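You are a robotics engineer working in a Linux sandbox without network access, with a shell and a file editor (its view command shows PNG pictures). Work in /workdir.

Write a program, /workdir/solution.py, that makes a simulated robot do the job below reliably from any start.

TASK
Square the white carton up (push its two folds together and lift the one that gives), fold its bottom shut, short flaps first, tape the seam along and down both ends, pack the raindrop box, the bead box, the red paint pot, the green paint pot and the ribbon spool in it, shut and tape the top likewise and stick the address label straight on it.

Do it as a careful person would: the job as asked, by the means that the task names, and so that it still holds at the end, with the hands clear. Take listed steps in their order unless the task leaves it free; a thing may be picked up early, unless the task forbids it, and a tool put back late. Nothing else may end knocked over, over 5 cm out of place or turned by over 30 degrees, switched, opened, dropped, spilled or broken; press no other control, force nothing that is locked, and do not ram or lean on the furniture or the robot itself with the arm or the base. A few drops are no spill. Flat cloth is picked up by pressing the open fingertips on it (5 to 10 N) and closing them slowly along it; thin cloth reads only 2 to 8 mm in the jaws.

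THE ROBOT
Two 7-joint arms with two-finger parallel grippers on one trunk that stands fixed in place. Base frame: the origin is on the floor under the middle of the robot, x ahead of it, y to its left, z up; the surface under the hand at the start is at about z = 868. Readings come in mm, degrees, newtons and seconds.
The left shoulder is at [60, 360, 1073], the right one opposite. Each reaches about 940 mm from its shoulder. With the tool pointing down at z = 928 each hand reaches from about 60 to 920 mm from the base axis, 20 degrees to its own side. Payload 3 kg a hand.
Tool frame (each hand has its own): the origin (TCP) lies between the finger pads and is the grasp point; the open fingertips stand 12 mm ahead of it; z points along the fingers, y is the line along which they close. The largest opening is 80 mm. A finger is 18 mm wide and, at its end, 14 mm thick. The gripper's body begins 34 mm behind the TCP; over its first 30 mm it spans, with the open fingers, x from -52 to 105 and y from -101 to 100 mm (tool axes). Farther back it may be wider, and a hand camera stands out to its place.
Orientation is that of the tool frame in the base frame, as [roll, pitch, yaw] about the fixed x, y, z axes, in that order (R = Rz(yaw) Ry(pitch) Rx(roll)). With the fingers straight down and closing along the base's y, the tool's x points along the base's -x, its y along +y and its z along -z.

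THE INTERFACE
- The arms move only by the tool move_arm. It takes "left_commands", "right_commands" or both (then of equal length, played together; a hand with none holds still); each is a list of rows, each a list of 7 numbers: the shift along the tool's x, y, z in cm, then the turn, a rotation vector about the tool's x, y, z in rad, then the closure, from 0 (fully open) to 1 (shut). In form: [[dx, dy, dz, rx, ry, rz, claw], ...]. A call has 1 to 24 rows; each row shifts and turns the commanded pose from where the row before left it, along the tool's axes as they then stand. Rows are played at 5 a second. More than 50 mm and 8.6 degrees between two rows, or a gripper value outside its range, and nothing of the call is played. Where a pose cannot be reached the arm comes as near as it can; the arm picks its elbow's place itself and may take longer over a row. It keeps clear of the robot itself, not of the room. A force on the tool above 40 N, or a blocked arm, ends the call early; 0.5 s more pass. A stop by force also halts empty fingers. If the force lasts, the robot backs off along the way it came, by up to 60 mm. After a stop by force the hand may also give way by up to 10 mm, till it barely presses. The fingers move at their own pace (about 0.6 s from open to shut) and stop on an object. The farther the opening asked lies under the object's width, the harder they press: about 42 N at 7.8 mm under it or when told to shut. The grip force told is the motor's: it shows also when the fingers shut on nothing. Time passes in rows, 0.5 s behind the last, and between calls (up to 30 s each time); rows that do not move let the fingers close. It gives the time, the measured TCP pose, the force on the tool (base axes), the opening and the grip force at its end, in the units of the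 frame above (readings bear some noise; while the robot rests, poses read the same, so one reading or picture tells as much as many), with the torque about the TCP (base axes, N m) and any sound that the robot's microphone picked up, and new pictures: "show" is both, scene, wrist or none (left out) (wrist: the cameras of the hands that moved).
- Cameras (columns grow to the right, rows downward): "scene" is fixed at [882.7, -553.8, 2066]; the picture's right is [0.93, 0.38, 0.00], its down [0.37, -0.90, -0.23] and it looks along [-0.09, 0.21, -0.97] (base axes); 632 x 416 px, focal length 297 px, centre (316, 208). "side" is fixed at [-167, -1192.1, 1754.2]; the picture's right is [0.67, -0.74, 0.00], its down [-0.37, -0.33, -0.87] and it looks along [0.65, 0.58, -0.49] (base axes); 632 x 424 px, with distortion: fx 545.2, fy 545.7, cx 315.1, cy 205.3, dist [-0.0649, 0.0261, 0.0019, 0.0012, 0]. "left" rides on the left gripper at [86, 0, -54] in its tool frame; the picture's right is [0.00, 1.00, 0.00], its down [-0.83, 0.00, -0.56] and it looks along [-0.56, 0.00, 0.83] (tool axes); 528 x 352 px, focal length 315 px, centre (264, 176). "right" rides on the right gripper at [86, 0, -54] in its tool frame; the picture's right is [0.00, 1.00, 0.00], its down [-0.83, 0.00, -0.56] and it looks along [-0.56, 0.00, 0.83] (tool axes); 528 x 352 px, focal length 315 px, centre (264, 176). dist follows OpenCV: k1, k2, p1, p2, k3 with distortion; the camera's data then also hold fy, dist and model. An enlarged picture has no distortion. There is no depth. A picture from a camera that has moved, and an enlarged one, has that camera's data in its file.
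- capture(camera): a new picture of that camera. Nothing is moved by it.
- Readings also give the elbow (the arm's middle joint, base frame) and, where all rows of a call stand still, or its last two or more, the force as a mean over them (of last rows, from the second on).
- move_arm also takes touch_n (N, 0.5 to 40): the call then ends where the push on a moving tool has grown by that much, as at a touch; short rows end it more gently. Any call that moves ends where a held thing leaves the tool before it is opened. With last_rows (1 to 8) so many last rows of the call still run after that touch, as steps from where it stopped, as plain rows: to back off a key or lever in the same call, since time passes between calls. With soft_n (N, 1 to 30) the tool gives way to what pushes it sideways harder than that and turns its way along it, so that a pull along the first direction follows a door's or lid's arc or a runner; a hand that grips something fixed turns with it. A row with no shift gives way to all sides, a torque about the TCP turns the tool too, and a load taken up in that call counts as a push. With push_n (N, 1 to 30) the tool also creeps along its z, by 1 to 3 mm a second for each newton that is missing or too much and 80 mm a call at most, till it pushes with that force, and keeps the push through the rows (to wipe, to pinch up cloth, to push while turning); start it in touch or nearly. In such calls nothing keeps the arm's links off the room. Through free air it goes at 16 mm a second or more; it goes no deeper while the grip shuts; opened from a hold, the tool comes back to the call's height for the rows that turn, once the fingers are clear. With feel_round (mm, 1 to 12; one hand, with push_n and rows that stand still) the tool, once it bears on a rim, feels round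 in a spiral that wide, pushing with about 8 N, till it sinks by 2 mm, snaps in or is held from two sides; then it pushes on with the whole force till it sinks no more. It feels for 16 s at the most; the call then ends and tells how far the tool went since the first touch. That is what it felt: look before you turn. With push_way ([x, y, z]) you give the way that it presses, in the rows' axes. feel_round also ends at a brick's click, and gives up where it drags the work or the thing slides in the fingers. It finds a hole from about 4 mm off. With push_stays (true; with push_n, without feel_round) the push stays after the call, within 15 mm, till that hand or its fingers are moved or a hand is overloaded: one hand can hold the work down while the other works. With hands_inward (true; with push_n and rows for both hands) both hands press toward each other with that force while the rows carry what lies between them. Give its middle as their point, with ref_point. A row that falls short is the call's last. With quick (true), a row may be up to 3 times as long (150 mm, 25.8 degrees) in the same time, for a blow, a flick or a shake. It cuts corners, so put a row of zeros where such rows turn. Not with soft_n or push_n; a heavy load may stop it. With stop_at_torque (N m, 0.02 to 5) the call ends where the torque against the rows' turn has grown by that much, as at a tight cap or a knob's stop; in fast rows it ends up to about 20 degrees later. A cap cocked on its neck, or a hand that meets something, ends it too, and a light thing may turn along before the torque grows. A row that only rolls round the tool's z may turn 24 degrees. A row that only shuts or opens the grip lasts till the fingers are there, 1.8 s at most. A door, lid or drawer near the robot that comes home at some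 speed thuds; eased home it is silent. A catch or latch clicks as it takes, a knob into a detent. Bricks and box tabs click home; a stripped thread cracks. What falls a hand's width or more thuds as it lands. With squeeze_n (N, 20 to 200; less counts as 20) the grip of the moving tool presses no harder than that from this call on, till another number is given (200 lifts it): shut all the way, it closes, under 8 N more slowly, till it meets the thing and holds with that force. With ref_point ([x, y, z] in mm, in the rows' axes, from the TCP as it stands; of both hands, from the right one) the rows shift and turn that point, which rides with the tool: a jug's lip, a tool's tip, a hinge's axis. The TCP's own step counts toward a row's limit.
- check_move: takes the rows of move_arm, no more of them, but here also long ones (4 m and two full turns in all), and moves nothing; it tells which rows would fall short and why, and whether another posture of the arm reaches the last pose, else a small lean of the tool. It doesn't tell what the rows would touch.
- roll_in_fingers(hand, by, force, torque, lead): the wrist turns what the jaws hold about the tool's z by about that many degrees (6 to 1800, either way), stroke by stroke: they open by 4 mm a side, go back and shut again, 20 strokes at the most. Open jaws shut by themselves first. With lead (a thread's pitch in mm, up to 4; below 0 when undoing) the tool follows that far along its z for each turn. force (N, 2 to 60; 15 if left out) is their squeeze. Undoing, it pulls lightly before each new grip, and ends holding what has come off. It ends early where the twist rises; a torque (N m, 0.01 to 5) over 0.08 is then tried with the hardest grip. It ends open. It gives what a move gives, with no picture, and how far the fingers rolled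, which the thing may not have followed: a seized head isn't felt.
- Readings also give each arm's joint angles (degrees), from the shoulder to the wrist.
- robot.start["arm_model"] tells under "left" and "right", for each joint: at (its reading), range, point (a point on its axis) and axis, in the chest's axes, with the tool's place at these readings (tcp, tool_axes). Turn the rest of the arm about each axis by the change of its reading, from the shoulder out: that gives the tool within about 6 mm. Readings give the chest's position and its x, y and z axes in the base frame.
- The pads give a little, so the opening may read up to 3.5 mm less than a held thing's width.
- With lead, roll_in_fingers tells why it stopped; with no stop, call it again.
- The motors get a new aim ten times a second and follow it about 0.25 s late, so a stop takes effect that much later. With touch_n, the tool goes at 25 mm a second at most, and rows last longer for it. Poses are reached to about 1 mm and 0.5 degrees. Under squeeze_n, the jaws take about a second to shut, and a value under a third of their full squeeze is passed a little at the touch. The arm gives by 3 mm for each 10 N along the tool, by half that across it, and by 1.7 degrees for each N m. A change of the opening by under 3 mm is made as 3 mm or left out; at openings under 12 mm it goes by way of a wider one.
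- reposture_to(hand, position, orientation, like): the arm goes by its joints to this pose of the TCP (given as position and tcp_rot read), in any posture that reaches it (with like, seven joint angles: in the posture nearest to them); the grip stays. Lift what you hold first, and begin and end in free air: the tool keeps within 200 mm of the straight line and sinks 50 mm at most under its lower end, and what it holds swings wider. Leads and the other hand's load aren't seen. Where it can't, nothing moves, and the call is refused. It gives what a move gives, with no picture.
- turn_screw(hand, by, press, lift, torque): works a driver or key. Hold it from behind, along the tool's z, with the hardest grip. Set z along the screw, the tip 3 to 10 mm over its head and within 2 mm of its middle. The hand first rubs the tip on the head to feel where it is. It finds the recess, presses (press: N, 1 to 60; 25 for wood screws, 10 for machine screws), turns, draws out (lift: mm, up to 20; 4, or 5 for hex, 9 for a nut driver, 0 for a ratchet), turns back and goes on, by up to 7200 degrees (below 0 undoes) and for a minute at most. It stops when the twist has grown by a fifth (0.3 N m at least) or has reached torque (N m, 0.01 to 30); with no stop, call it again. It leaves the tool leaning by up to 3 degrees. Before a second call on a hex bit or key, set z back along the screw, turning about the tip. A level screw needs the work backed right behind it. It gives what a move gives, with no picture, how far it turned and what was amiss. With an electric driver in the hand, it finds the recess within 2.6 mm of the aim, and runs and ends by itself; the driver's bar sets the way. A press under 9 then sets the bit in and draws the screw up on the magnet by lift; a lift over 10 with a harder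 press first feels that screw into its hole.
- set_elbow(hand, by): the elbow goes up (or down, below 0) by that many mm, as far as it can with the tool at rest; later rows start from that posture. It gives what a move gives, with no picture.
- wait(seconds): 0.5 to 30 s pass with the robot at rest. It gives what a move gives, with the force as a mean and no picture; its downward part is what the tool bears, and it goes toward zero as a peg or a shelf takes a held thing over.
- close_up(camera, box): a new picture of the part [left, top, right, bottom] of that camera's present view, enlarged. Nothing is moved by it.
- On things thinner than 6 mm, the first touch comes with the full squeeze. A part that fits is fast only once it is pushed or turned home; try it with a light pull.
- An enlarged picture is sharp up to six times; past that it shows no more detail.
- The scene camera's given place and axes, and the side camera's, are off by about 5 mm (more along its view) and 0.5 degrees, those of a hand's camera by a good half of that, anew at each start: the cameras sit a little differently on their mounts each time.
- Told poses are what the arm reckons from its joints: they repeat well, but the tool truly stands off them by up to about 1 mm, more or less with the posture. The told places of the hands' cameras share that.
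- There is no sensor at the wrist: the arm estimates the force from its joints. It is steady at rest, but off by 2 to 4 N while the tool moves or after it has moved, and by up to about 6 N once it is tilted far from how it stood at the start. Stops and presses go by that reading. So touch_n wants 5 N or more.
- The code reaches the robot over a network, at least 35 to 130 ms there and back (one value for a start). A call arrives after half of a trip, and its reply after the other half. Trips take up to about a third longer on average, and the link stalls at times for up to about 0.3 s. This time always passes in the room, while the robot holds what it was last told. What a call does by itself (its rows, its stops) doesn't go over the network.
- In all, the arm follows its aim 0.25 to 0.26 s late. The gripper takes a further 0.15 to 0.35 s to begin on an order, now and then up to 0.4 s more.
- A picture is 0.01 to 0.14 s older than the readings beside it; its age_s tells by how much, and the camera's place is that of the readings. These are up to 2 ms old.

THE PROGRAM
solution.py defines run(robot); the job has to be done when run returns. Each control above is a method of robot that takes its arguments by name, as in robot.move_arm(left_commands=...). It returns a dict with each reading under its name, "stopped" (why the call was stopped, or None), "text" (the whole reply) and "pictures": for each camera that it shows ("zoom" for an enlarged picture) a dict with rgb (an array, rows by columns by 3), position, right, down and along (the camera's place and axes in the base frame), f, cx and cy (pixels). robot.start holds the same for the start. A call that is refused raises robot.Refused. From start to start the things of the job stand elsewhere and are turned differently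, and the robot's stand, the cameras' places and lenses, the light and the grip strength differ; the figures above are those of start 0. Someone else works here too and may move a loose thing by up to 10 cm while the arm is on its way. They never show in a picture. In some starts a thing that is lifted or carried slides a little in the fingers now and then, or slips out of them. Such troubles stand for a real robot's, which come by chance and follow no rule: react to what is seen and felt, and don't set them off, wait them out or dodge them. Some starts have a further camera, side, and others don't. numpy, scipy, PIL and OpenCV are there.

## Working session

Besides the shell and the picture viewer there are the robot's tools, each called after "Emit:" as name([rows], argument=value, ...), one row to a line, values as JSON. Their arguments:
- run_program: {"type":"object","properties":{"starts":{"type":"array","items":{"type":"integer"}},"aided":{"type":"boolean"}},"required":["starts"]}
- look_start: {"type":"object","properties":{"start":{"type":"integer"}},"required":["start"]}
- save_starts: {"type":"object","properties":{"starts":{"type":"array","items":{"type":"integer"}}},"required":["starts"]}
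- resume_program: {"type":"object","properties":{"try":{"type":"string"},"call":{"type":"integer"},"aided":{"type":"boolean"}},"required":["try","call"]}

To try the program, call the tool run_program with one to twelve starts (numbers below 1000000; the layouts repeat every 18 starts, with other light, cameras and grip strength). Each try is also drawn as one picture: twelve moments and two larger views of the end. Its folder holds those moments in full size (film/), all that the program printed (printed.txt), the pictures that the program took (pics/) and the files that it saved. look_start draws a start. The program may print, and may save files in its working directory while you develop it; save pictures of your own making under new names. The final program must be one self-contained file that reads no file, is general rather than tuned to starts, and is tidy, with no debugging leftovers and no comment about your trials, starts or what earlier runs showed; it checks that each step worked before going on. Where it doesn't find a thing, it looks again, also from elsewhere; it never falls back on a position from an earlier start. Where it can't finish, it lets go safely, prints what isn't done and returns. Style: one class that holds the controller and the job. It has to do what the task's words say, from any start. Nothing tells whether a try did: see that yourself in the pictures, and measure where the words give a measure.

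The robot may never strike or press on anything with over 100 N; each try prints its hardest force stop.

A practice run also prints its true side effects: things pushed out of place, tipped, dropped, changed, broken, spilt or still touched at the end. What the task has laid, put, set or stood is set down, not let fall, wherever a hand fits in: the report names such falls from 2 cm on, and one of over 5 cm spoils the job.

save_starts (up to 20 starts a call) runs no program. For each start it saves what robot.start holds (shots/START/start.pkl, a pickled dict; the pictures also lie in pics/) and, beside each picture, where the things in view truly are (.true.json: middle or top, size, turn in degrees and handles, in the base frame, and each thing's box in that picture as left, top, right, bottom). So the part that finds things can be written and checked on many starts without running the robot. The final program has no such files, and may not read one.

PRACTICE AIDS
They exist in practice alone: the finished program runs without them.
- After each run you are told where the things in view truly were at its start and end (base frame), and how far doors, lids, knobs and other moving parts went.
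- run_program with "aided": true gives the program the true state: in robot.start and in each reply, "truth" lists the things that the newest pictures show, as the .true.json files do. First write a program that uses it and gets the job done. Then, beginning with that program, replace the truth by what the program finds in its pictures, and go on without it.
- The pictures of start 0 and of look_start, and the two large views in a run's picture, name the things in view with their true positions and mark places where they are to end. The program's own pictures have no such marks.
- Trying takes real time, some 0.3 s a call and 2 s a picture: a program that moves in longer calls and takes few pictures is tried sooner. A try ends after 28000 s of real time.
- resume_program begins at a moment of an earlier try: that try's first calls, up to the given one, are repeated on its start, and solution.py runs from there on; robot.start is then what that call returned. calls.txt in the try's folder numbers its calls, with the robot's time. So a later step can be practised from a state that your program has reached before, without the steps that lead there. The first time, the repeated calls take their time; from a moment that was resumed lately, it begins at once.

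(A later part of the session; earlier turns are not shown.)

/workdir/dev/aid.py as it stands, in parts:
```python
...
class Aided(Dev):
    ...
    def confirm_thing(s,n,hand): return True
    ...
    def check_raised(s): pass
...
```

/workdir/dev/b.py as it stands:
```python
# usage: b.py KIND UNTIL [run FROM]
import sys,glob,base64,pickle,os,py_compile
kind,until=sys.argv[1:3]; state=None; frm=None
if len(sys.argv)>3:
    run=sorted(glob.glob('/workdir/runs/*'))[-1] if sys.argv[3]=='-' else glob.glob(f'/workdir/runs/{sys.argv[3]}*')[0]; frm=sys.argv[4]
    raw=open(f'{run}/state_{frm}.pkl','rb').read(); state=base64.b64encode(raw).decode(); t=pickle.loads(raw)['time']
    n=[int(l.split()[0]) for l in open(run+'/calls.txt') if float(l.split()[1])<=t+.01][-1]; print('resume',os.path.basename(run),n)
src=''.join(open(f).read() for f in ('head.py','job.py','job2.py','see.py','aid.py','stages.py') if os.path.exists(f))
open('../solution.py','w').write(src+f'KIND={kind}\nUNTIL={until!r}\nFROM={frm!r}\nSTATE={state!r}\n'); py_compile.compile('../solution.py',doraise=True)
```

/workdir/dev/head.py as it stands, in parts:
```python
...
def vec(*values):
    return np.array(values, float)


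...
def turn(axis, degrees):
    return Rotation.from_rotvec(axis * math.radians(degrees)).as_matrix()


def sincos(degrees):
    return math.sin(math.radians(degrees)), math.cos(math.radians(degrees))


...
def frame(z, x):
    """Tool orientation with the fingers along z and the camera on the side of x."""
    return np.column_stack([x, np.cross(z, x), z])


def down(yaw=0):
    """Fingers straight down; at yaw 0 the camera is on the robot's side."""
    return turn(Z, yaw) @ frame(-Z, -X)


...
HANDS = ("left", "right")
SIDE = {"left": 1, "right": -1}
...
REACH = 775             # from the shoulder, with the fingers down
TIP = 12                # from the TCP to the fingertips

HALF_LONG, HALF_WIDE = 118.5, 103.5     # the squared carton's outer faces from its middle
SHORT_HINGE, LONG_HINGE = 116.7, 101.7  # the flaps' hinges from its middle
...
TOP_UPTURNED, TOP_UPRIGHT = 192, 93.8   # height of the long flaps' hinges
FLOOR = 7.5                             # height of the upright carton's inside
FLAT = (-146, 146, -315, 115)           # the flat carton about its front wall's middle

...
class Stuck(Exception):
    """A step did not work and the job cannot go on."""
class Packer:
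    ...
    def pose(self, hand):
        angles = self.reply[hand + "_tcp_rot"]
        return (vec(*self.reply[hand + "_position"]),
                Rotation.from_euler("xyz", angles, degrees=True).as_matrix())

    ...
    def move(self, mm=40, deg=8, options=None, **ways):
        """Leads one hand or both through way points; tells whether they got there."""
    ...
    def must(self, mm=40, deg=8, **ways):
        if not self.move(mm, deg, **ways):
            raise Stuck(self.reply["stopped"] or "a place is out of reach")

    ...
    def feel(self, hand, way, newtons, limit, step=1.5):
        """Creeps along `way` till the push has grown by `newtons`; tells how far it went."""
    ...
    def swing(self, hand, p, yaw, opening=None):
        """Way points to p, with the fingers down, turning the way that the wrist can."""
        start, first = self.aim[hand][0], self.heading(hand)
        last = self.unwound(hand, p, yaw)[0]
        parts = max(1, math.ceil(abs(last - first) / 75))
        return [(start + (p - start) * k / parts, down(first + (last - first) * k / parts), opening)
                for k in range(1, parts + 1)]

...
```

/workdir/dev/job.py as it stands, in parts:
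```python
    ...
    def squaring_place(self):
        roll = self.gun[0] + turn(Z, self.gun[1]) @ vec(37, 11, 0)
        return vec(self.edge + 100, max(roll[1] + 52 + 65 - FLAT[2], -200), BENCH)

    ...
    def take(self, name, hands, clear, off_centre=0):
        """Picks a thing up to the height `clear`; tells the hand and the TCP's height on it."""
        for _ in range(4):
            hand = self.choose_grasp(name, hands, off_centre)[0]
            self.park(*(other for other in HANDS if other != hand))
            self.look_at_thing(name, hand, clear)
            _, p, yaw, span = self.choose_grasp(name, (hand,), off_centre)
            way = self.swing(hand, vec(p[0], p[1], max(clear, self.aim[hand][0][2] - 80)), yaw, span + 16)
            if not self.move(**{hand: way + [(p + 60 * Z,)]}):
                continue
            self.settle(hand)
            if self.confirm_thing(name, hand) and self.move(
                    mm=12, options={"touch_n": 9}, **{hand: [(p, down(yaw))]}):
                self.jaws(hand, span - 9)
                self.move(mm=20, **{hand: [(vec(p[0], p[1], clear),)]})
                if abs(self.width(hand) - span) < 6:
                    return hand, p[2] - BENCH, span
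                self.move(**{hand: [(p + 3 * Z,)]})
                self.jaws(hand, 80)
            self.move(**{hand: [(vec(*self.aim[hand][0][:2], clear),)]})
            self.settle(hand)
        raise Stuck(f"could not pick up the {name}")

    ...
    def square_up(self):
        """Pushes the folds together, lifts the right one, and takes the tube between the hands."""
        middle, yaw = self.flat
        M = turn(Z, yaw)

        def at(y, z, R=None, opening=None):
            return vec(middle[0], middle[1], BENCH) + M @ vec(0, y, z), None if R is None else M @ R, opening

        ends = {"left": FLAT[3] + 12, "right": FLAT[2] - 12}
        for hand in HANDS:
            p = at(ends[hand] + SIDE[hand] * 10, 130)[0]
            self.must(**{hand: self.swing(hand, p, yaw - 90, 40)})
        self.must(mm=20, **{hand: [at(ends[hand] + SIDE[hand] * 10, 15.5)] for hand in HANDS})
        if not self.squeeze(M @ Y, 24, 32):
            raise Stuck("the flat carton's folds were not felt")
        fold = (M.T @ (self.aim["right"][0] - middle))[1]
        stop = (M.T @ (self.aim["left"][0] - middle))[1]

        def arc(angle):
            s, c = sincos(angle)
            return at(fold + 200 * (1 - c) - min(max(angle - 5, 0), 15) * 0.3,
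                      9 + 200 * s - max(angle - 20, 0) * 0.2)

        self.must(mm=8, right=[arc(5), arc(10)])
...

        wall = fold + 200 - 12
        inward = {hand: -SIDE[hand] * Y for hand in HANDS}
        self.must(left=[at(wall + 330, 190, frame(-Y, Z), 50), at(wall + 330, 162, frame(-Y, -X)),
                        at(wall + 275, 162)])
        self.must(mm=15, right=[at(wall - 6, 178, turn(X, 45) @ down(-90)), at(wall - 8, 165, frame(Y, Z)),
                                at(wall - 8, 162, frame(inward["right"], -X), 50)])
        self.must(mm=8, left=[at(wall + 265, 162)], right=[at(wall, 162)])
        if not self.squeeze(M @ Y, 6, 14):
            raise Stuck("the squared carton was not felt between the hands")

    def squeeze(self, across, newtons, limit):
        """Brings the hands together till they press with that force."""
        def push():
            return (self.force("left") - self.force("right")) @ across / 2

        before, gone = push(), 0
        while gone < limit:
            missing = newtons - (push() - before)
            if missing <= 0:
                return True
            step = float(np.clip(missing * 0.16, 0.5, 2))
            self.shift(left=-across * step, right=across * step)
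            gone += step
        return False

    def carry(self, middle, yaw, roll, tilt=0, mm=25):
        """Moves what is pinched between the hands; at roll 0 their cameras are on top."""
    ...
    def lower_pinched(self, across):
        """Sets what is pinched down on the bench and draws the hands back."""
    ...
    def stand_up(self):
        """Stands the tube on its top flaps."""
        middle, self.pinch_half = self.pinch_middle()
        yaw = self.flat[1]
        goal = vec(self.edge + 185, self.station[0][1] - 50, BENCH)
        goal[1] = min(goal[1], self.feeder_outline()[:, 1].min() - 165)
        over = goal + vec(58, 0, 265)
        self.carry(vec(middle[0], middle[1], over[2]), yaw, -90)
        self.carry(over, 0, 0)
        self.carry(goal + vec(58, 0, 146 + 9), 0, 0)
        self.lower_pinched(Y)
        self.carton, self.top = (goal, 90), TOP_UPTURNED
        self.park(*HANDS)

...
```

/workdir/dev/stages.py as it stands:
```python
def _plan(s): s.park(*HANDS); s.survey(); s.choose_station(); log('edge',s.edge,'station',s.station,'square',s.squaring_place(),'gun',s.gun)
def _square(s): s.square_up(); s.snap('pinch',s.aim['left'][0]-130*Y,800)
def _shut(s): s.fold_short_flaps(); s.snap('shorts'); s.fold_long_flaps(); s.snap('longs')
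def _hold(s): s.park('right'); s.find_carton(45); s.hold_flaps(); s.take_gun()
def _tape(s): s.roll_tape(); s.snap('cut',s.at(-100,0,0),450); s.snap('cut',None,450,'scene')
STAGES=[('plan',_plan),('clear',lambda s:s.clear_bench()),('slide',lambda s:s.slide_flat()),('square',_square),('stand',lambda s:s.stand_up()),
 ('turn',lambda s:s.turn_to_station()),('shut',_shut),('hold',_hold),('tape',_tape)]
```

View /workdir/runs/031_start13/film.png

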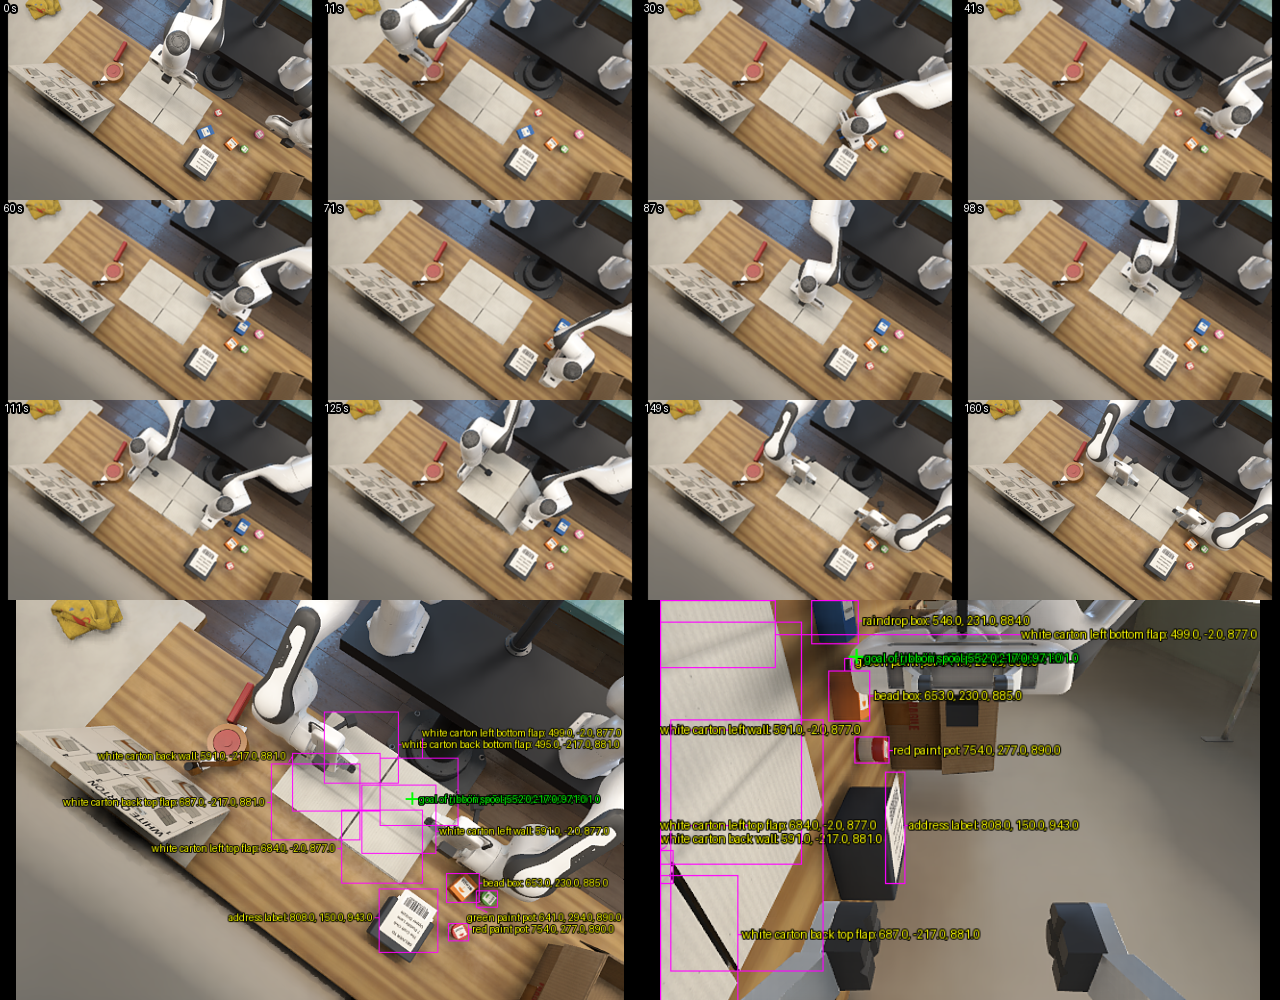

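```bash
cd /workdir; ls runs/012_start8; cat runs/012_start8/log.txt | cut -c1-220 | head -70
```

```text
a1.pkl
a1.png
a3.pkl
a3.png
calls.txt
film
film.png
log.txt
pics
printed.txt
solution.py
  q left [-80.0, -57.0, 114.7, 99.7, 63.4, 62.8, 102.7] elbow [85.0, 67.0, 1215.9]
squeeze t=22.1 | l p[ 507.2 -147.1  883.3] F[-1.6 26.3  4.3] T[0.08, 0.03, -0.38] w40.3 | r p[ 503.9 -593.3  885.3] F[  3.  -25.3  -0.7] T[-0.18, 0.35, -0.05] w40.0 | C[506.0, -271.0, 870.0] y-91.0 t0 in[467.0, -270.0, 9
arc 5 t=23.1 | l p[ 507.2 -146.6  883.3] F[-1.3 26.3  3.9] T[0.09, -0.05, -0.39] w40.3 | r p[ 504.4 -592.3  896.5] F[  1.1 -25.3  -0.4] T[-0.29, 0.12, -0.09] w40.0 | C[507.0, -270.0, 870.0] y-91.0 t0 in[467.0, -270.0, 97
arc 10 t=24.2 | l p[ 507.2 -146.7  883.3] F[-0.9 26.2  3.8] T[0.08, 0.02, -0.37] w40.3 | r p[ 505.2 -590.2  914.6] F[  2.4 -22.7   1.3] T[-0.12, 0.29, 0.14] w40.3 | C[507.0, -271.0, 870.0] y-91.0 t0 in[467.0, -270.0, 971
arc 20 t=25.8 | l p[ 505.7 -144.9  883. ] F[-0.4 16.  -1.1] T[-0.02, -0.09, -0.21] w40.0 | r p[ 505.2 -581.7  947.7] F[  1.8 -16.4   3.5] T[-0.17, 0.26, -0.01] w40.3 | C[506.0, -271.0, 870.0] y-91.0 t0 in[466.0, -271.0, 
arc 30 t=27.3 | l p[ 506.1 -143.   884.4] F[-0.4 14.2 -1.5] T[0.05, -0.18, -0.36] w40.3 | r p[ 505.1 -567.   979.3] F[  1.5 -13.    4.9] T[-0.25, 0.21, 0.07] w40.3 | C[506.0, -271.0, 873.0] y-91.0 t1 in[466.0, -273.0, 97
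arc 45 t=29.4 | l p[ 505.2 -142.9  885.2] F[-0.9 10.5 -1.2] T[-0.38, -0.05, 0.0] w40.0 | r p[ 505.  -532.1 1017. ] F[ 0.2 -6.2  4.5] T[-0.09, -0.02, 0.03] w40.0 | C[506.0, -272.0, 875.0] y-90.0 t3 in[466.0, -276.0, 977.0
arc 60 t=31.3 | l p[ 503.9 -144.6  884.4] F[ 1.1  4.  -1.2] T[-0.23, 0.0, 0.07] w40.0 | r p[ 505.4 -489.7 1043.2] F[ 0.5 -3.1  1.7] T[0.12, 0.13, 0.1] w40.0 | C[505.0, -274.0, 876.0] y-90.0 t3 in[465.0, -279.0, 977.0] y-
arc 75 t=33.3 | l p[ 503.8 -144.7  884.4] F[ 1.1  4.  -1.3] T[-0.27, -0.03, 0.07] w40.0 | r p[ 505.2 -441.2 1061. ] F[ 0.4 -2.   2.4] T[0.06, 0.17, 0.02] w40.0 | C[505.0, -274.0, 876.0] y-90.0 t3 in[465.0, -280.0, 978.0]
tilt t=35.4 | l p[ 504.1 -142.7  916.4] F[ 0.8  0.7 -2.6] T[-0.48, -0.09, 0.05] w40.0 | r p[ 505.  -441.1 1059.2] F[ 0.9 -1.  -0.8] T[-0.05, 0.08, 0.07] w40.0 | C[505.0, -268.0, 894.0] y-90.0 t12 in[465.0, -290.0, 994.0]
arc 85 t=36.8 | r p[ 505.3 -406.  1065.1] F[ 0.8 -1.2  5.9] T[0.12, 0.34, 0.13] w40.0 | C[505.0, -268.0, 894.0] y-90.0 t12 in[465.0, -290.0, 994.0] y-90.0 lbf=0 bbf=0 fbf=0 lw=99 bw=81 ltf=0 btf=0 ftf=0 rtf=-0 rbf=-0
arc 90 t=37.7 | r p[ 505.1 -388.1 1062.2] F[ 0.2 -2.5 -0.7] T[0.11, 0.0, 0.16] w40.0 | C[505.0, -269.0, 894.0] y-90.0 t12 in[465.0, -290.0, 994.0] y-90.0 lbf=0 bbf=0 fbf=0 lw=104 bw=76 ltf=0 btf=0 ftf=0 rtf=-0 rbf=-0
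arc 80 t=39.0 | r p[ 504.7 -423.1 1061.5] F[ 1.1 -0.2 -1. ] T[0.01, 0.14, 0.26] w40.0 | C[505.0, -268.0, 894.0] y-90.0 t12 in[465.0, -290.0, 994.0] y-90.0 lbf=0 bbf=0 fbf=0 lw=94 bw=86 ltf=0 btf=0 ftf=0 rtf=-0 rbf=-0
arc 70 t=40.4 | r p[ 504.6 -457.1 1054.6] F[ 0.9  0.5 -0.3] T[-0.18, 0.13, 0.08] w40.0 | C[505.0, -268.0, 894.0] y-90.0 t12 in[465.0, -290.0, 993.0] y-90.0 lbf=0 bbf=0 fbf=0 lw=84 bw=96 ltf=0 btf=0 ftf=0 rtf=-0 rbf=-0
arc 90 t=42.4 | r p[ 504.5 -388.5 1062.3] F[-0.1 -0.3 -0.2] T[-0.09, 0.03, 0.18] w40.0 | C[505.0, -269.0, 894.0] y-90.0 t12 in[465.0, -291.0, 994.0] y-90.0 lbf=0 bbf=0 fbf=0 lw=104 bw=76 ltf=0 btf=0 ftf=0 rtf=-0 rbf=-0
arc 105 t=44.1 | r p[ 505.  -335.9 1053.6] F[ 1.2 -1.1  0.2] T[-0.1, 0.22, 0.15] w40.0 | C[505.0, -275.0, 896.0] y-90.0 t13 in[465.0, -298.0, 995.0] y-90.0 lbf=0 bbf=0 fbf=0 lw=124 bw=56 ltf=0 btf=0 ftf=0 rtf=-0 rbf=-0
arc 90 t=45.8 | r p[ 504.8 -388.  1062.8] F[ 0.9 -0.1 -0.8] T[-0.08, 0.15, 0.11] w40.0 | C[505.0, -291.0, 870.0] y-90.0 t0 in[465.0, -291.0, 971.0] y-90.0 lbf=0 bbf=0 fbf=0 lw=99 bw=81 ltf=0 btf=0 ftf=0 rtf=-0 rbf=-0
arc 80 t=47.2 | r p[ 504.5 -423.1 1061.8] F[ 0.6 -1.2 -1.9] T[0.08, 0.05, 0.19] w40.0 | C[505.0, -291.0, 870.0] y-90.0 t0 in[465.0, -290.0, 971.0] y-90.0 lbf=0 bbf=0 fbf=0 lw=88 bw=92 ltf=0 btf=0 ftf=0 rtf=-0 rbf=-0
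arc 70 t=48.5 | r p[ 505.3 -456.7 1054.2] F[ 1.4  0.2 -0.6] T[-0.05, 0.25, 0.17] w40.0 | C[505.0, -290.0, 870.0] y-90.0 t0 in[465.0, -290.0, 971.0] y-90.0 lbf=0 bbf=0 fbf=0 lw=79 bw=101 ltf=0 btf=0 ftf=0 rtf=-0 rbf=-0
arc 60 t=49.9 | r p[ 504.6 -488.4 1041.2] F[ 0.3  0.3 -1.6] T[-0.2, 0.08, 0.14] w40.0 | C[505.0, -290.0, 870.0] y-90.0 t0 in[465.0, -290.0, 971.0] y-90.0 lbf=0 bbf=0 fbf=0 lw=69 bw=111 ltf=0 btf=0 ftf=0 rtf=-0 rbf=-0
 | C[505.0, -290.0, 870.0] y-90.0 t0 in[465.0, -290.0, 971.0] y-90.0 lbf=0 bbf=0 fbf=0 lw=69 bw=111 ltf=0 btf=0 ftf=0 rtf=-0 rbf=-0
```

```bash
cd /workdir/dev; python3 - <<'E'
s=open('job.py').read()
a=s.index('        fold = (M.T @ (self.aim["right"][0] - middle))[1]')
b=s.index('        if not self.squeeze(M @ Y, 6, 14):')
new='''        touch = {hand: (M.T @ (self.pose(hand)[0] - middle))[1] for hand in HANDS}
        give = {hand: (M.T @ (self.aim[hand][0] - middle))[1] - touch[hand] for hand in HANDS}

        def lift(*angles):
            ways = {"left": [], "right": []}
            for angle in angles:
                s, c = sincos(angle)
                share = np.interp(angle, (10, 20, 50, 70), (1, 0.6, 0.4, 0))
                lean = np.interp(angle, (10, 50), (0, 5))
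                yielded = max(STOP_BULGE - 64 * c / s, 0)
                ways["left"].append(at(touch["left"] + share * give["left"], 15.5,
                                       turn(X, -lean) @ down(-90)))
                ways["right"].append(at(touch["right"] + share * give["right"] + 200 * (1 - c) - yielded,
                                        9 + 200 * s - max(angle - 20, 0) * 0.2))
            self.must(mm=8, **ways)

        lift(5, 10)
        lift(20, 30, 40, 50)
        self.check_raised()
        lift(60, 70)
        lift(80, 90)
        wall = touch["right"] + 200 - STOP_BULGE - 4.5
        self.must(mm=15, right=[at(wall - 1, 185, turn(X, 45) @ down(-90)), at(wall - 2, 170, frame(Y, Z)),
                                at(wall - 2, 166, frame(Y, -X), 50), at(wall, 162)])
        self.must(mm=10, left=[at(touch["left"] + 20, 22)])
        self.must(left=[at(wall + 330, 190, down(-90)), at(wall + 330, 190, frame(-Y, Z), 50),
                        at(wall + 320, 162, frame(-Y, -X)), at(wall + 275, 162)])
        self.must(mm=8, left=[at(wall + 265, 162)])
'''
s=s[:a]+new+s[b:]
open('job.py','w').write(s)
s=open('head.py').read()
s=s.replace("TIP = 12                # from the TCP to the fingertips\n","TIP = 12                # from the TCP to the fingertips\nSTOP_BULGE = 38         # how far the gripper's housing stands out beyond a finger's side\n")
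open('head.py','w').write(s)
E
python3 b.py Aided tape 030 square
```

```text
resume 030_start13 74
```

Emit:
resume_program(try="030_start13", call=74, aided=true)

```text
start 13: the program ran to its end; ended at 158 s after 44 calls; force stops 0; side effects: order carton right is still touched; order carton back is still touched; order carton left is still touched; picture: runs/032_start13/film.png
truly, at the start (base frame, mm): white carton middle [660.0, -80.0, 870.0], turned -90.0 degrees; raindrop box middle [681.0, 88.0, 884.0], turned 57.0 degrees; white carton inside top [620.0, -80.0, 971.0], turned -90.0 degrees; bead box middle [653.0, 230.0, 885.0], turned -104.0 degrees; red paint pot middle [560.0, 86.0, 890.0], turned 61.0 degrees; green paint pot middle [641.0, 294.0, 890.0], turned 172.0 degrees; ribbon spool middle [526.0, 324.0, 881.0], turned 68.0 degrees; address label middle [808.0, 150.0, 943.0], turned -90.0 degrees; white carton back wall middle [660.0, -280.0, 881.0], turned to 178.0 degrees (shut 90.0, open 0.0); white carton back bottom flap middle [564.0, -280.0, 881.0], turned to 0.0 degrees (shut 90.0, open 0.0); white carton left wall middle [660.0, -65.0, 877.0], turned to 2.0 degrees (shut 90.0, open 0.0); white carton right wall middle [660.0, -295.0, 873.0], turned to 2.0 degrees (shut 90.0, open 0.0); white carton left bottom flap middle [568.0, -65.0, 877.0], turned to 0.0 degrees (shut 90.0, open 0.0); white carton front bottom flap middle [564.0, -80.0, 870.0], turned to 0.0 degrees (shut 90.0, open 0.0); white carton back top flap middle [756.0, -280.0, 881.0], turned to 0.0 degrees (shut 90.0, open 0.0); white carton left top flap middle [752.0, -65.0, 877.0], turned to 0.0 degrees (shut 90.0, open 0.0)
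truly, at the end (base frame, mm): white carton middle [609.0, -3.0, 886.0], turned -90.0 degrees; raindrop box middle [546.0, 231.0, 884.0], turned 90.0 degrees; white carton inside top [569.0, 12.0, 987.0], turned -90.0 degrees; bead box middle [653.0, 230.0, 885.0], turned -104.0 degrees; red paint pot middle [754.0, 277.0, 890.0], turned -30.0 degrees; green paint pot middle [641.0, 294.0, 890.0], turned 172.0 degrees; ribbon spool middle [526.0, 324.0, 881.0], turned 68.0 degrees; address label middle [808.0, 150.0, 943.0], turned -90.0 degrees; white carton right wall middle [609.0, -185.0, 978.0], turned to 39.8 degrees (shut 90.0, open 0.0); white carton back wall middle [609.0, -136.0, 1039.0], turned to 140.2 degrees (shut 90.0, open 0.0); white carton left wall middle [609.0, 46.0, 947.0], turned to 39.8 degrees (shut 90.0, open 0.0); white carton right bottom flap middle [516.0, -185.0, 978.0], turned to -0.0 degrees (shut 90.0, open 0.0); white carton left bottom flap middle [517.0, 45.0, 947.0], turned to 1.3 degrees (shut 90.0, open 0.0); white carton back bottom flap middle [513.0, -136.0, 1038.0], turned to 1.5 degrees (shut 90.0, open 0.0); white carton right top flap middle [701.0, -185.0, 978.0], turned to -0.0 degrees (shut 90.0, open 0.0); white carton left top flap middle [702.0, 45.0, 947.0], turned to 0.0 degrees (shut 90.0, open 0.0)
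truly, parts that move: white carton back wall turns from 90 (shut) to 0 (open) degrees: 178 at the start, 84.8 to 178 on the way, 140.2 at the end; white carton back bottom flap turns from 90 (shut) to 0 (open) degrees: 0 at the start, 0 to 1.6 on the way, 1.5 at the end; white carton left wall turns from 90 (shut) to 0 (open) degrees: 2 at the start, 2 to 95.2 on the way, 39.8 at the end; white carton right wall turns from 90 (shut) to 0 (open) degrees: 2 at the start, 2 to 39.8 on the way, 39.8 at the end; white carton left bottom flap turns from 90 (shut) to 0 (open) degrees: 0 at the start, 0 to 2.8 on the way, 1.3 at the end; white carton front bottom flap turns from 90 (shut) to 0 (open) degrees: 0 at the start, 0 to 0 on the way, 0 at the end; white carton back top flap turns from 90 (shut) to 0 (open) degrees: 0 at the start, 0 to 0 on the way, 0 at the end; white carton left top flap turns from 90 (shut) to 0 (open) degrees: 0 at the start, 0 to 0 on the way, 0 at the end
STUCK square the squared carton was not felt between the hands
```

```bash
cd /workdir/dev; ./G - square
```

```text
== square t=96.8
101 _square.square_up L[592 69 1000] F[-1 0 0] w41 | C[592 -67 870] y-90 t0
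104 _square.square_up R[591 -404 999] F[0 0 0] w40 
106 _square.square_up L[592 69 885] F[0 0 -1] w41 R[591 -404 884] F[0 1 1] w40 
119 square_up.squeeze L[594 56 885] F[-1 25 2] w41 R[591 -391 884] F[-2 -24 -1] w40 | C[593 -67 870] y-90 t0
121 square_up.lift L[594 56 884] F[-1 26 2] w41 R[591 -388 914] F[1 -26 2] w40 | C[593 -67 870] y-90 t0 lw11
125 square_up.lift L[592 53 883] F[0 5 -3] w41 R[591 -317 1026] F[-1 -6 3] w40 | C[592 -73 870] y-90 t0 lw54
127 square_up.lift L[594 58 890] F[0 11 8] w41 R[591 -276 1054] F[-1 -6 1] w40 | C[592 -81 870] y-90 t0 lw70
129 square_up.lift L[593 58 887] F[-1 5 2] w41 R[592 -234 1066] F[0 -13 4] w40 | C[593 -107 870] y-90 t0 lw90
135 _square.square_up R[591 -237 1035] F[-2 -4 4] w49 | C[604 -115 870] y-84 t0 lw95
136 _square.square_up R[592 -236 1032] F[0 -5 6] w48 | C[604 -115 870] y-84 t0 lw95 lb3
137 _square.square_up L[592 75 892] F[-1 0 -1] w41 | C[603 -89 870] y-85 t0 lw87
142 _square.square_up L[592 95 1059] F[-1 2 -3] w50 | C[608 -7 870] y-90 t0 lw55
146 _square.square_up L[591 41 1031] F[-1 4 -3] w50 | C[607 -4 870] y-90 t0 lw54
148 _square.square_up L[592 34 1030] F[0 9 -3] w50 | C[609 -8 872] y-90 t1 lw52
158 square_up.squeeze L[592 20 1031] F[1 10 -2] w50 R[591 -222 1029] F[0 -6 -1] w50 | C[609 -3 886] y-90 t8 lw40
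STUCK square the squared carton was not felt between the hands
```

```bash
cd /workdir/dev; python3 - <<'E'
s=open('job.py').read()
a=s.index('        ends = {"left": FLAT[3] + 12')
b=s.index('    def squeeze(')
new='''        straddle = turn(X, 10) @ down()
        self.must(left=self.swing("left", at(FLAT[3] + 20, 130)[0], yaw - 90, 40))
        self.must(right=self.swing("right", at(FLAT[2] + 26, 130)[0], yaw, 80))
        self.must(mm=20, left=[at(FLAT[3] + 20, 60), at(FLAT[3] + 20, 15.5)],
                  right=[at(FLAT[2] + 26, 60, straddle), at(FLAT[2] + 26, 23.2)])
        if not self.squeeze(M @ Y, 24, 32):
            raise Stuck("the flat carton's folds were not felt")
        touch = {hand: (M.T @ (self.pose(hand)[0] - middle))[1] for hand in HANDS}
        give = {hand: (M.T @ (self.aim[hand][0] - middle))[1] - touch[hand] for hand in HANDS}

        def lift(*angles):
            """From 59 degrees on the wall bears on the left hand's housing, which goes along."""
            ways = {"left": [], "right": []}
            for angle in angles:
                s, c = sincos(angle)
                share = np.interp(angle, (10, 20, 50, 70), (1, 0.6, 0.3, 0.1))
                lean = np.interp(angle, (10, 50), (0, 5))
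                along = 74 * (vec(*sincos(max(angle, 59))) - sincos(59))
                ways["left"].append(at(touch["left"] + share * give["left"] - along[1], 15.5 + along[0],
                                       turn(X, -lean) @ down(-90)))
                ways["right"].append(at(touch["right"] + share * give["right"] + 200 * (1 - c),
                                        16 + 200 * s - min(angle / 20, 2)))
            self.must(mm=8, **ways)

        lift(5, 10)
        lift(20, 30, 40, 50)
        self.check_raised()
        lift(60, 70)
        lift(80, 90)
        if self.feel("right", -Z, 6, 14, step=1) is None:
            raise Stuck("the carton did not come up")
        wall = touch["right"] - 37 + 200
        self.must(mm=10, left=[at(wall + 237 + 65, 40)])
        self.must(left=[at(wall + 237 + 110, 190, down(-90)), at(wall + 237 + 125, 190, down(), 76),
                        at(wall + 237 + 50, 150, frame(-Y, -X))])
        self.must(mm=8, left=[at(wall + 237 + TIP + 1, 150)])

        def swung(tilt, opening, z):
            R = turn(X, tilt) @ down()
            corner = R @ vec(0, -opening / 2, TIP)
            return at(wall - 1 - corner[1], z - corner[2], R, opening)

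        self.must(mm=8, deg=5, right=[swung(*pose) for pose in (
            (20, 80, 196), (20, 60, 194), (20, 40, 192), (20, 20, 190), (20, 0, 188), (20, 0, 188))])
        self.must(mm=8, right=[at(wall - 2 - 12 * sincos(tilt)[0] - 14 * sincos(tilt)[1] * 0, 190, turn(X, tilt) @ down())
                               for tilt in (45, 70, 90)])
        self.must(mm=8, right=[at(wall - 2 - TIP, 188 - opening / 2, None, opening) for opening in (20, 40, 60, 76, 76)])
        if not self.squeeze(M @ Y, 7, 14):
            raise Stuck("the squared carton was not felt between the hands")

'''
s=s[:a]+new+s[b:]
s=s.replace("roll[1] + 52 + 65","roll[1] + 52 + 90")
open('job.py','w').write(s)
s=open('head.py').read()
s=s.replace("STOP_BULGE = 38         # how far the gripper's housing stands out beyond a finger's side\n","")
open('head.py','w').write(s)
E
python3 - <<'E'
import numpy as np, math
# fingertip corners while swinging: most inward point relative to TCP
for op in (80,40,0):
  for t in (10,20,45,70,90):
    s,c=math.sin(math.radians(t)),math.cos(math.radians(t))
    print(op,t,[(round(y*c+12*s,1),round(y*s-12*c,1)) for y in (-op/2-14,-op/2,op/2,op/2+14)])
E
```

```text
80 10 [(-51.1, -21.2), (-37.3, -18.8), (41.5, -4.9), (55.3, -2.4)]
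80 20 [(-46.6, -29.7), (-33.5, -25.0), (41.7, 2.4), (54.8, 7.2)]
80 45 [(-29.7, -46.7), (-19.8, -36.8), (36.8, 19.8), (46.7, 29.7)]
80 70 [(-7.2, -54.8), (-2.4, -41.7), (25.0, 33.5), (29.7, 46.6)]
80 90 [(12.0, -54.0), (12.0, -40.0), (12.0, 40.0), (12.0, 54.0)]
40 10 [(-31.4, -17.7), (-17.6, -15.3), (21.8, -8.3), (35.6, -5.9)]
40 20 [(-27.8, -22.9), (-14.7, -18.1), (22.9, -4.4), (36.1, 0.4)]
40 45 [(-15.6, -32.5), (-5.7, -22.6), (22.6, 5.7), (32.5, 15.6)]
40 70 [(-0.4, -36.1), (4.4, -22.9), (18.1, 14.7), (22.9, 27.8)]
40 90 [(12.0, -34.0), (12.0, -20.0), (12.0, 20.0), (12.0, 34.0)]
0 10 [(-11.7, -14.2), (2.1, -11.8), (2.1, -11.8), (15.9, -9.4)]
0 20 [(-9.1, -16.1), (4.1, -11.3), (4.1, -11.3), (17.3, -6.5)]
0 45 [(-1.4, -18.4), (8.5, -8.5), (8.5, -8.5), (18.4, 1.4)]
0 70 [(6.5, -17.3), (11.3, -4.1), (11.3, -4.1), (16.1, 9.1)]
0 90 [(12.0, -14.0), (12.0, -0.0), (12.0, -0.0), (12.0, 14.0)]
```

```bash
cd /workdir/dev; python3 - <<'E'
s=open('job.py').read()
a=s.index('        self.must(mm=10, left=[at(wall + 237 + 65, 40)])')
b=s.index('        if not self.squeeze(M @ Y, 7, 14):')
new='''        far = wall + 2 * HALF_LONG
        self.must(mm=10, left=[at(far + 65, 40)])
        self.must(left=[at(far + 110, 190, down(-90)), at(far + 125, 190, down(), 62),
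                        at(far + 50, PINCH, frame(-Y, -X))])
        self.must(mm=8, left=[at(far + TIP + 1, PINCH)])

        def swung(tilt, opening, z):
            """The right hand turns level while its outer finger keeps the wall up."""
            R = turn(X, tilt) @ down()
            corner = R @ vec(0, -opening / 2, TIP)
            return at(wall - 1 - corner[1] - max(tilt - 90, 0) / 4, z - corner[2], R, opening)

        self.must(mm=8, deg=5, right=[swung(*pose) for pose in (
            (25, 70, 191), (45, 45, 190), (70, 28, 190), (97, 28, 190), (97, 14, 188), (97, 0, 186),
            (97, 0, 186), (90, 0, 186), (90, 20, 167), (90, 40, 147), (90, 62, PINCH - 31), (90, 62, PINCH - 31))])
'''
s=s[:a]+new+s[b:]
a=s.index('        over = goal + vec(58, 0, 265)')
b=s.index('        self.lower_pinched(Y)')
new='''        held = goal + vec(PINCH - HALF_WIDE, 0, 146 + 9)
        self.carry(vec(middle[0], middle[1], held[2] + 110), yaw, -90)
        self.carry(held + 110 * Z, 0, 0)
        self.carry(held, 0, 0)
        square = {hand: self.aim[hand][0] for hand in HANDS}
        self.must(mm=10, **{hand: [(square[hand] + SIDE[hand] * SHORT_HINGE * vec(s, c - 1, 0),)
                                   for s, c in map(sincos, (10, 20, 30, 40, 30, 20, 10, 0))] for hand in HANDS})
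'''
s=s[:a]+new+s[b:]
open('job.py','w').write(s)
s=open('head.py').read()
s=s.replace("FLAT = (-146","PINCH = 157                             # height at which the lying tube is pinched\nFLAT = (-146")
open('head.py','w').write(s)
E
python3 b.py Aided tape 030 square
```

```text
resume 030_start13 74
```

Emit:
resume_program(try="030_start13", call=74, aided=true)

```text
start 13: the program ran to its end; ended at 200 s after 71 calls; force stops 0; side effects: none; picture: runs/033_start13/film.png
truly, at the start (base frame, mm): white carton middle [660.0, -80.0, 870.0], turned -90.0 degrees; raindrop box middle [681.0, 88.0, 884.0], turned 57.0 degrees; white carton inside top [620.0, -80.0, 971.0], turned -90.0 degrees; bead box middle [653.0, 230.0, 885.0], turned -104.0 degrees; red paint pot middle [560.0, 86.0, 890.0], turned 61.0 degrees; green paint pot middle [641.0, 294.0, 890.0], turned 172.0 degrees; ribbon spool middle [526.0, 324.0, 881.0], turned 68.0 degrees; address label middle [808.0, 150.0, 943.0], turned -90.0 degrees; white carton back wall middle [660.0, -280.0, 881.0], turned to 178.0 degrees (shut 90.0, open 0.0); white carton back bottom flap middle [564.0, -280.0, 881.0], turned to 0.0 degrees (shut 90.0, open 0.0); white carton left wall middle [660.0, -65.0, 877.0], turned to 2.0 degrees (shut 90.0, open 0.0); white carton right wall middle [660.0, -295.0, 873.0], turned to 2.0 degrees (shut 90.0, open 0.0); white carton left bottom flap middle [568.0, -65.0, 877.0], turned to 0.0 degrees (shut 90.0, open 0.0); white carton front bottom flap middle [564.0, -80.0, 870.0], turned to 0.0 degrees (shut 90.0, open 0.0); white carton back top flap middle [756.0, -280.0, 881.0], turned to 0.0 degrees (shut 90.0, open 0.0); white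 carton left top flap middle [752.0, -65.0, 877.0], turned to 0.0 degrees (shut 90.0, open 0.0)
truly, at the end (base frame, mm): white carton middle [575.0, -89.0, 1014.0], turned -90.0 degrees; raindrop box middle [546.0, 231.0, 884.0], turned 90.0 degrees; white carton inside top [677.0, -90.0, 1054.0], turned -90.0 degrees; bead box middle [653.0, 230.0, 885.0], turned -104.0 degrees; red paint pot middle [754.0, 277.0, 890.0], turned -30.0 degrees; green paint pot middle [641.0, 294.0, 890.0], turned 172.0 degrees; ribbon spool middle [526.0, 324.0, 881.0], turned 68.0 degrees; address label middle [808.0, 150.0, 943.0], turned -90.0 degrees; white carton back bottom flap middle [778.0, -91.0, 1111.0], turned to 1.0 degrees (shut 90.0, open 0.0); white carton right bottom flap middle [676.0, -207.0, 1107.0], turned to -0.0 degrees (shut 90.0, open 0.0); white carton front bottom flap middle [576.0, -89.0, 1111.0], turned to 1.1 degrees (shut 90.0, open 0.0); white carton left bottom flap middle [678.0, 26.0, 1107.0], turned to 0.8 degrees (shut 90.0, open 0.0); white carton back wall middle [779.0, -91.0, 1014.0], turned to 90.2 degrees (shut 90.0, open 0.0); white carton right wall middle [676.0, -207.0, 1014.0], turned to 89.8 degrees (shut 90.0, open 0.0); white carton left wall middle [678.0, 27.0, 1014.0], turned to 89.8 degrees (shut 90.0, open 0.0); white carton back top flap middle [779.0, -91.0, 918.0], turned to -0.1 degrees (shut 90.0, open 0.0)
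truly, parts that move: white carton back wall turns from 90 (shut) to 0 (open) degrees: 178 at the start, 85.2 to 178 on the way, 90.2 at the end; white carton back bottom flap turns from 90 (shut) to 0 (open) degrees: 0 at the start, 0 to 1.8 on the way, 1 at the end; white carton left wall turns from 90 (shut) to 0 (open) degrees: 2 at the start, 2 to 94.8 on the way, 89.8 at the end; white carton right wall turns from 90 (shut) to 0 (open) degrees: 2 at the start, 2 to 91 on the way, 89.8 at the end; white carton left bottom flap turns from 90 (shut) to 0 (open) degrees: 0 at the start, 0 to 2.5 on the way, 0.8 at the end; white carton front bottom flap turns from 90 (shut) to 0 (open) degrees: 0 at the start, 0 to 1.2 on the way, 1.1 at the end; white carton back top flap turns from 90 (shut) to 0 (open) degrees: 0 at the start, -0.1 to 0.2 on the way, -0.1 at the end; white carton left top flap turns from 90 (shut) to 0 (open) degrees: 0 at the start, 0 to 0 on the way, 0 at the end
STUCK turn a place is out of reach
```

```bash
cd /workdir/dev; ./G - square
```

```text
== square t=96.8
101 _square.square_up L[591 66 1000] F[-1 0 0] w41 | C[592 -67 870] y-90 t0
103 _square.square_up R[590 -356 999] F[-2 0 0] w80 
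105 _square.square_up L[593 66 885] F[0 0 0] w41 R[591 -356 892] F[-1 0 -1] w80 
118 square_up.squeeze L[595 56 885] F[-2 26 3] w41 R[592 -344 893] F[-1 -24 -3] w80 | C[593 -68 870] y-90 t0
119 square_up.lift L[595 56 885] F[-2 26 3] w41 R[592 -341 921] F[0 -24 1] w80 | C[593 -68 870] y-90 t0 lw11
124 square_up.lift L[592 55 883] F[-1 8 -3] w41 R[592 -272 1039] F[-1 -6 5] w80 | C[592 -71 870] y-90 t0 lw53
127 square_up.lift L[594 68 892] F[0 7 2] w41 R[591 -214 1071] F[-2 -6 1] w80 | C[592 -74 870] y-90 t0 lw72
129 square_up.lift L[593 92 896] F[1 -1 -1] w41 R[594 -152 1083] F[7 -17 -1] w80 | C[594 -77 871] y-89 t1 lw91
134 square_up.feel R[595 -151 1081] F[6 -16 6] w80 | C[595 -77 870] y-89 t1 lw92
136 _square.square_up L[592 119 910] F[0 -1 -1] w41 | C[594 -77 871] y-89 t1 lw95
141 _square.square_up L[592 130 1038] F[-1 2 -2] w62 | C[594 -77 870] y-89 t1 lw95
143 _square.square_up L[592 105 1027] F[-1 2 -2] w62 
145 _square.square_up L[592 69 1027] F[0 5 -2] w63 | C[594 -77 870] y-89 t1 lw94
150 _square.square_up R[592 -197 1054] F[1 -1 -2] w0 | C[588 -56 870] y-90 t0 lw87
152 _square.square_up R[591 -195 1025] F[0 -1 -2] w62 | C[588 -60 872] y-90 t1 lw87
159 square_up.squeeze L[593 67 1027] F[0 11 -1] w62 R[592 -194 1026] F[0 -7 -2] w62 | C[589 -63 872] y-90 t1 lw88
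== stand t=159.1
161 stand_up.carry L[593 67 1133] F[-1 12 -5] w62 R[593 -195 1132] F[0 -8 -3] w62 | C[589 -63 979] y-90 t2 lw88
165 stand_up.carry L[729 40 1135] F[-2 10 -3] w63 R[729 -221 1133] F[1 -8 -2] w62 | C[575 -90 1136] y-88 t89 lw88
166 stand_up.carry L[729 40 1025] F[-1 9 -3] w63 R[728 -222 1024] F[0 -6 -1] w62 | C[574 -91 1026] y-88 t89 lw88
172 stand_up L[730 40 1024] F[0 12 -4] w62 R[729 -222 1023] F[-1 -6 -2] w62 | C[575 -91 1018] y-91 t87 lw91
182 stand_up.lower_pinched L[728 95 1041] F[-1 3 -2] w62 R[728 -276 1040] F[-1 2 -2] w62 | C[575 -89 1014] y-90 t90 lw90
196 stand_up.park R[400 -400 1230] F[-2 1 -1] w62 q[-6 -38 0 131 0 87 -6] 
== turn t=195.6
carton (array([677., -90., 868.]), 90.0)
200 turn_to_station R[733 -128 1227] F[-2 -1 1] w44 SHORT (row 13: the arm is stretched; short by 25.0 mm and 4.0 degrees) 
STUCK turn a place is out of reach
```

```bash
cd /workdir/runs/033_start13; ls film pics | head -40; sed -n 90,100p calls.txt
```

```text
film:
00_95s.png
01_98s.png
02_111s.png
03_117s.png
04_124s.png
05_131s.png
06_150s.png
07_158s.png
08_172s.png
09_182s.png
10_196s.png
11_200s.png

pics:
094_scene.json
094_scene.png
095_side.json
095_side.png
146_zoom.json
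146_zoom.png
171_scene.json
171_scene.png
172_side.json
172_side.png
174_zoom.json
174_zoom.png
90 113.5 s move_arm
91 114.3 s move_arm
92 115.2 s move_arm
93 116.0 s move_arm
94 116.9 s move_arm
95 117.7 s move_arm
96 119.4 s move_arm
97 124.0 s move_arm
98 126.7 s move_arm
99 129.4 s move_arm
100 130.3 s move_arm
```

View /workdir/runs/033_start13/film.png

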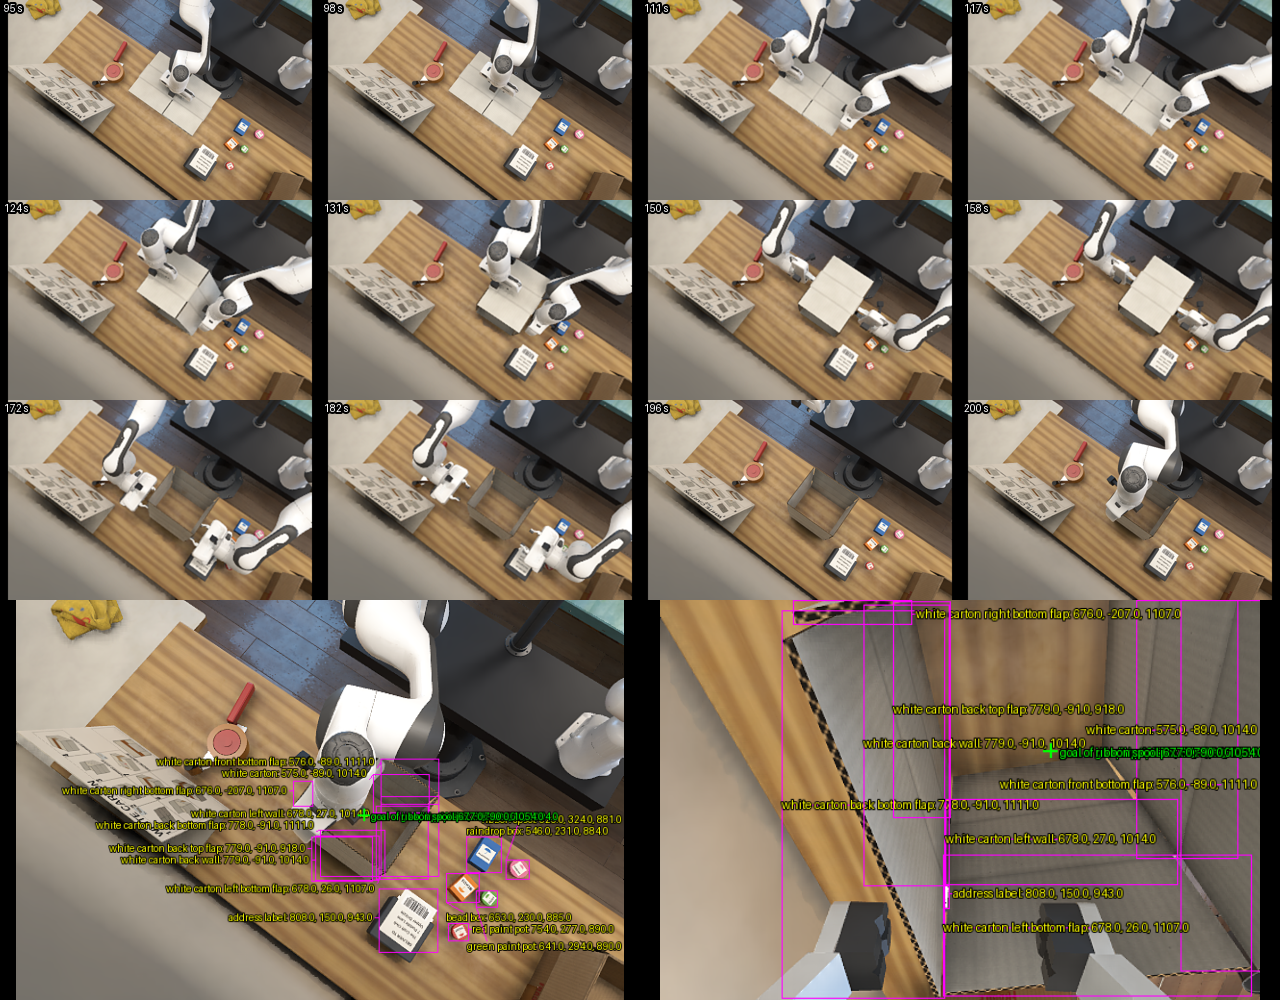

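```bash
cd /workdir/dev; python3 - <<'E'
s=open('job.py').read()
s=s.replace('From 59 degrees on','From 64 degrees on').replace("np.interp(angle, (10, 50), (0, 5))","np.interp(angle, (10, 55), (0, 10))")
s=s.replace("along = 74 * (vec(*sincos(max(angle, 59))) - sincos(59))","along = 76 * (vec(*sincos(max(angle, 64))) - sincos(64))")
s=s.replace('''share * give["left"] - along[1], 15.5 + along[0],
                                       turn(X, -lean) @ down(-90)))''','''share * give["left"] + lean * 0.3 - along[1],
                                       15.5 + lean * 0.4 + along[0], turn(X, -lean) @ down(-90)))''')
s=s.replace("lift(80, 90)","lift(80, 86)").replace('wall = touch["right"] - 37 + 200','wall = touch["right"] - 37 + 190')
s=s.replace("self.carton, self.top = (goal, 90), TOP_UPTURNED","self.carton, self.top = (goal, -90), TOP_UPTURNED")
s=s.replace('''            if self.confirm_thing(name, hand) and self.move(
                    mm=12, options={"touch_n": 9}, **{hand: [(p, down(yaw))]}):''','''            if self.confirm_thing(name, hand) and self.move(
                    mm=12, options={"touch_n": 14}, **{hand: [(p, down(yaw))]}):''')
open('job.py','w').write(s)
E
python3 b.py Aided tape 030 square
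```

```text
resume 030_start13 74
```

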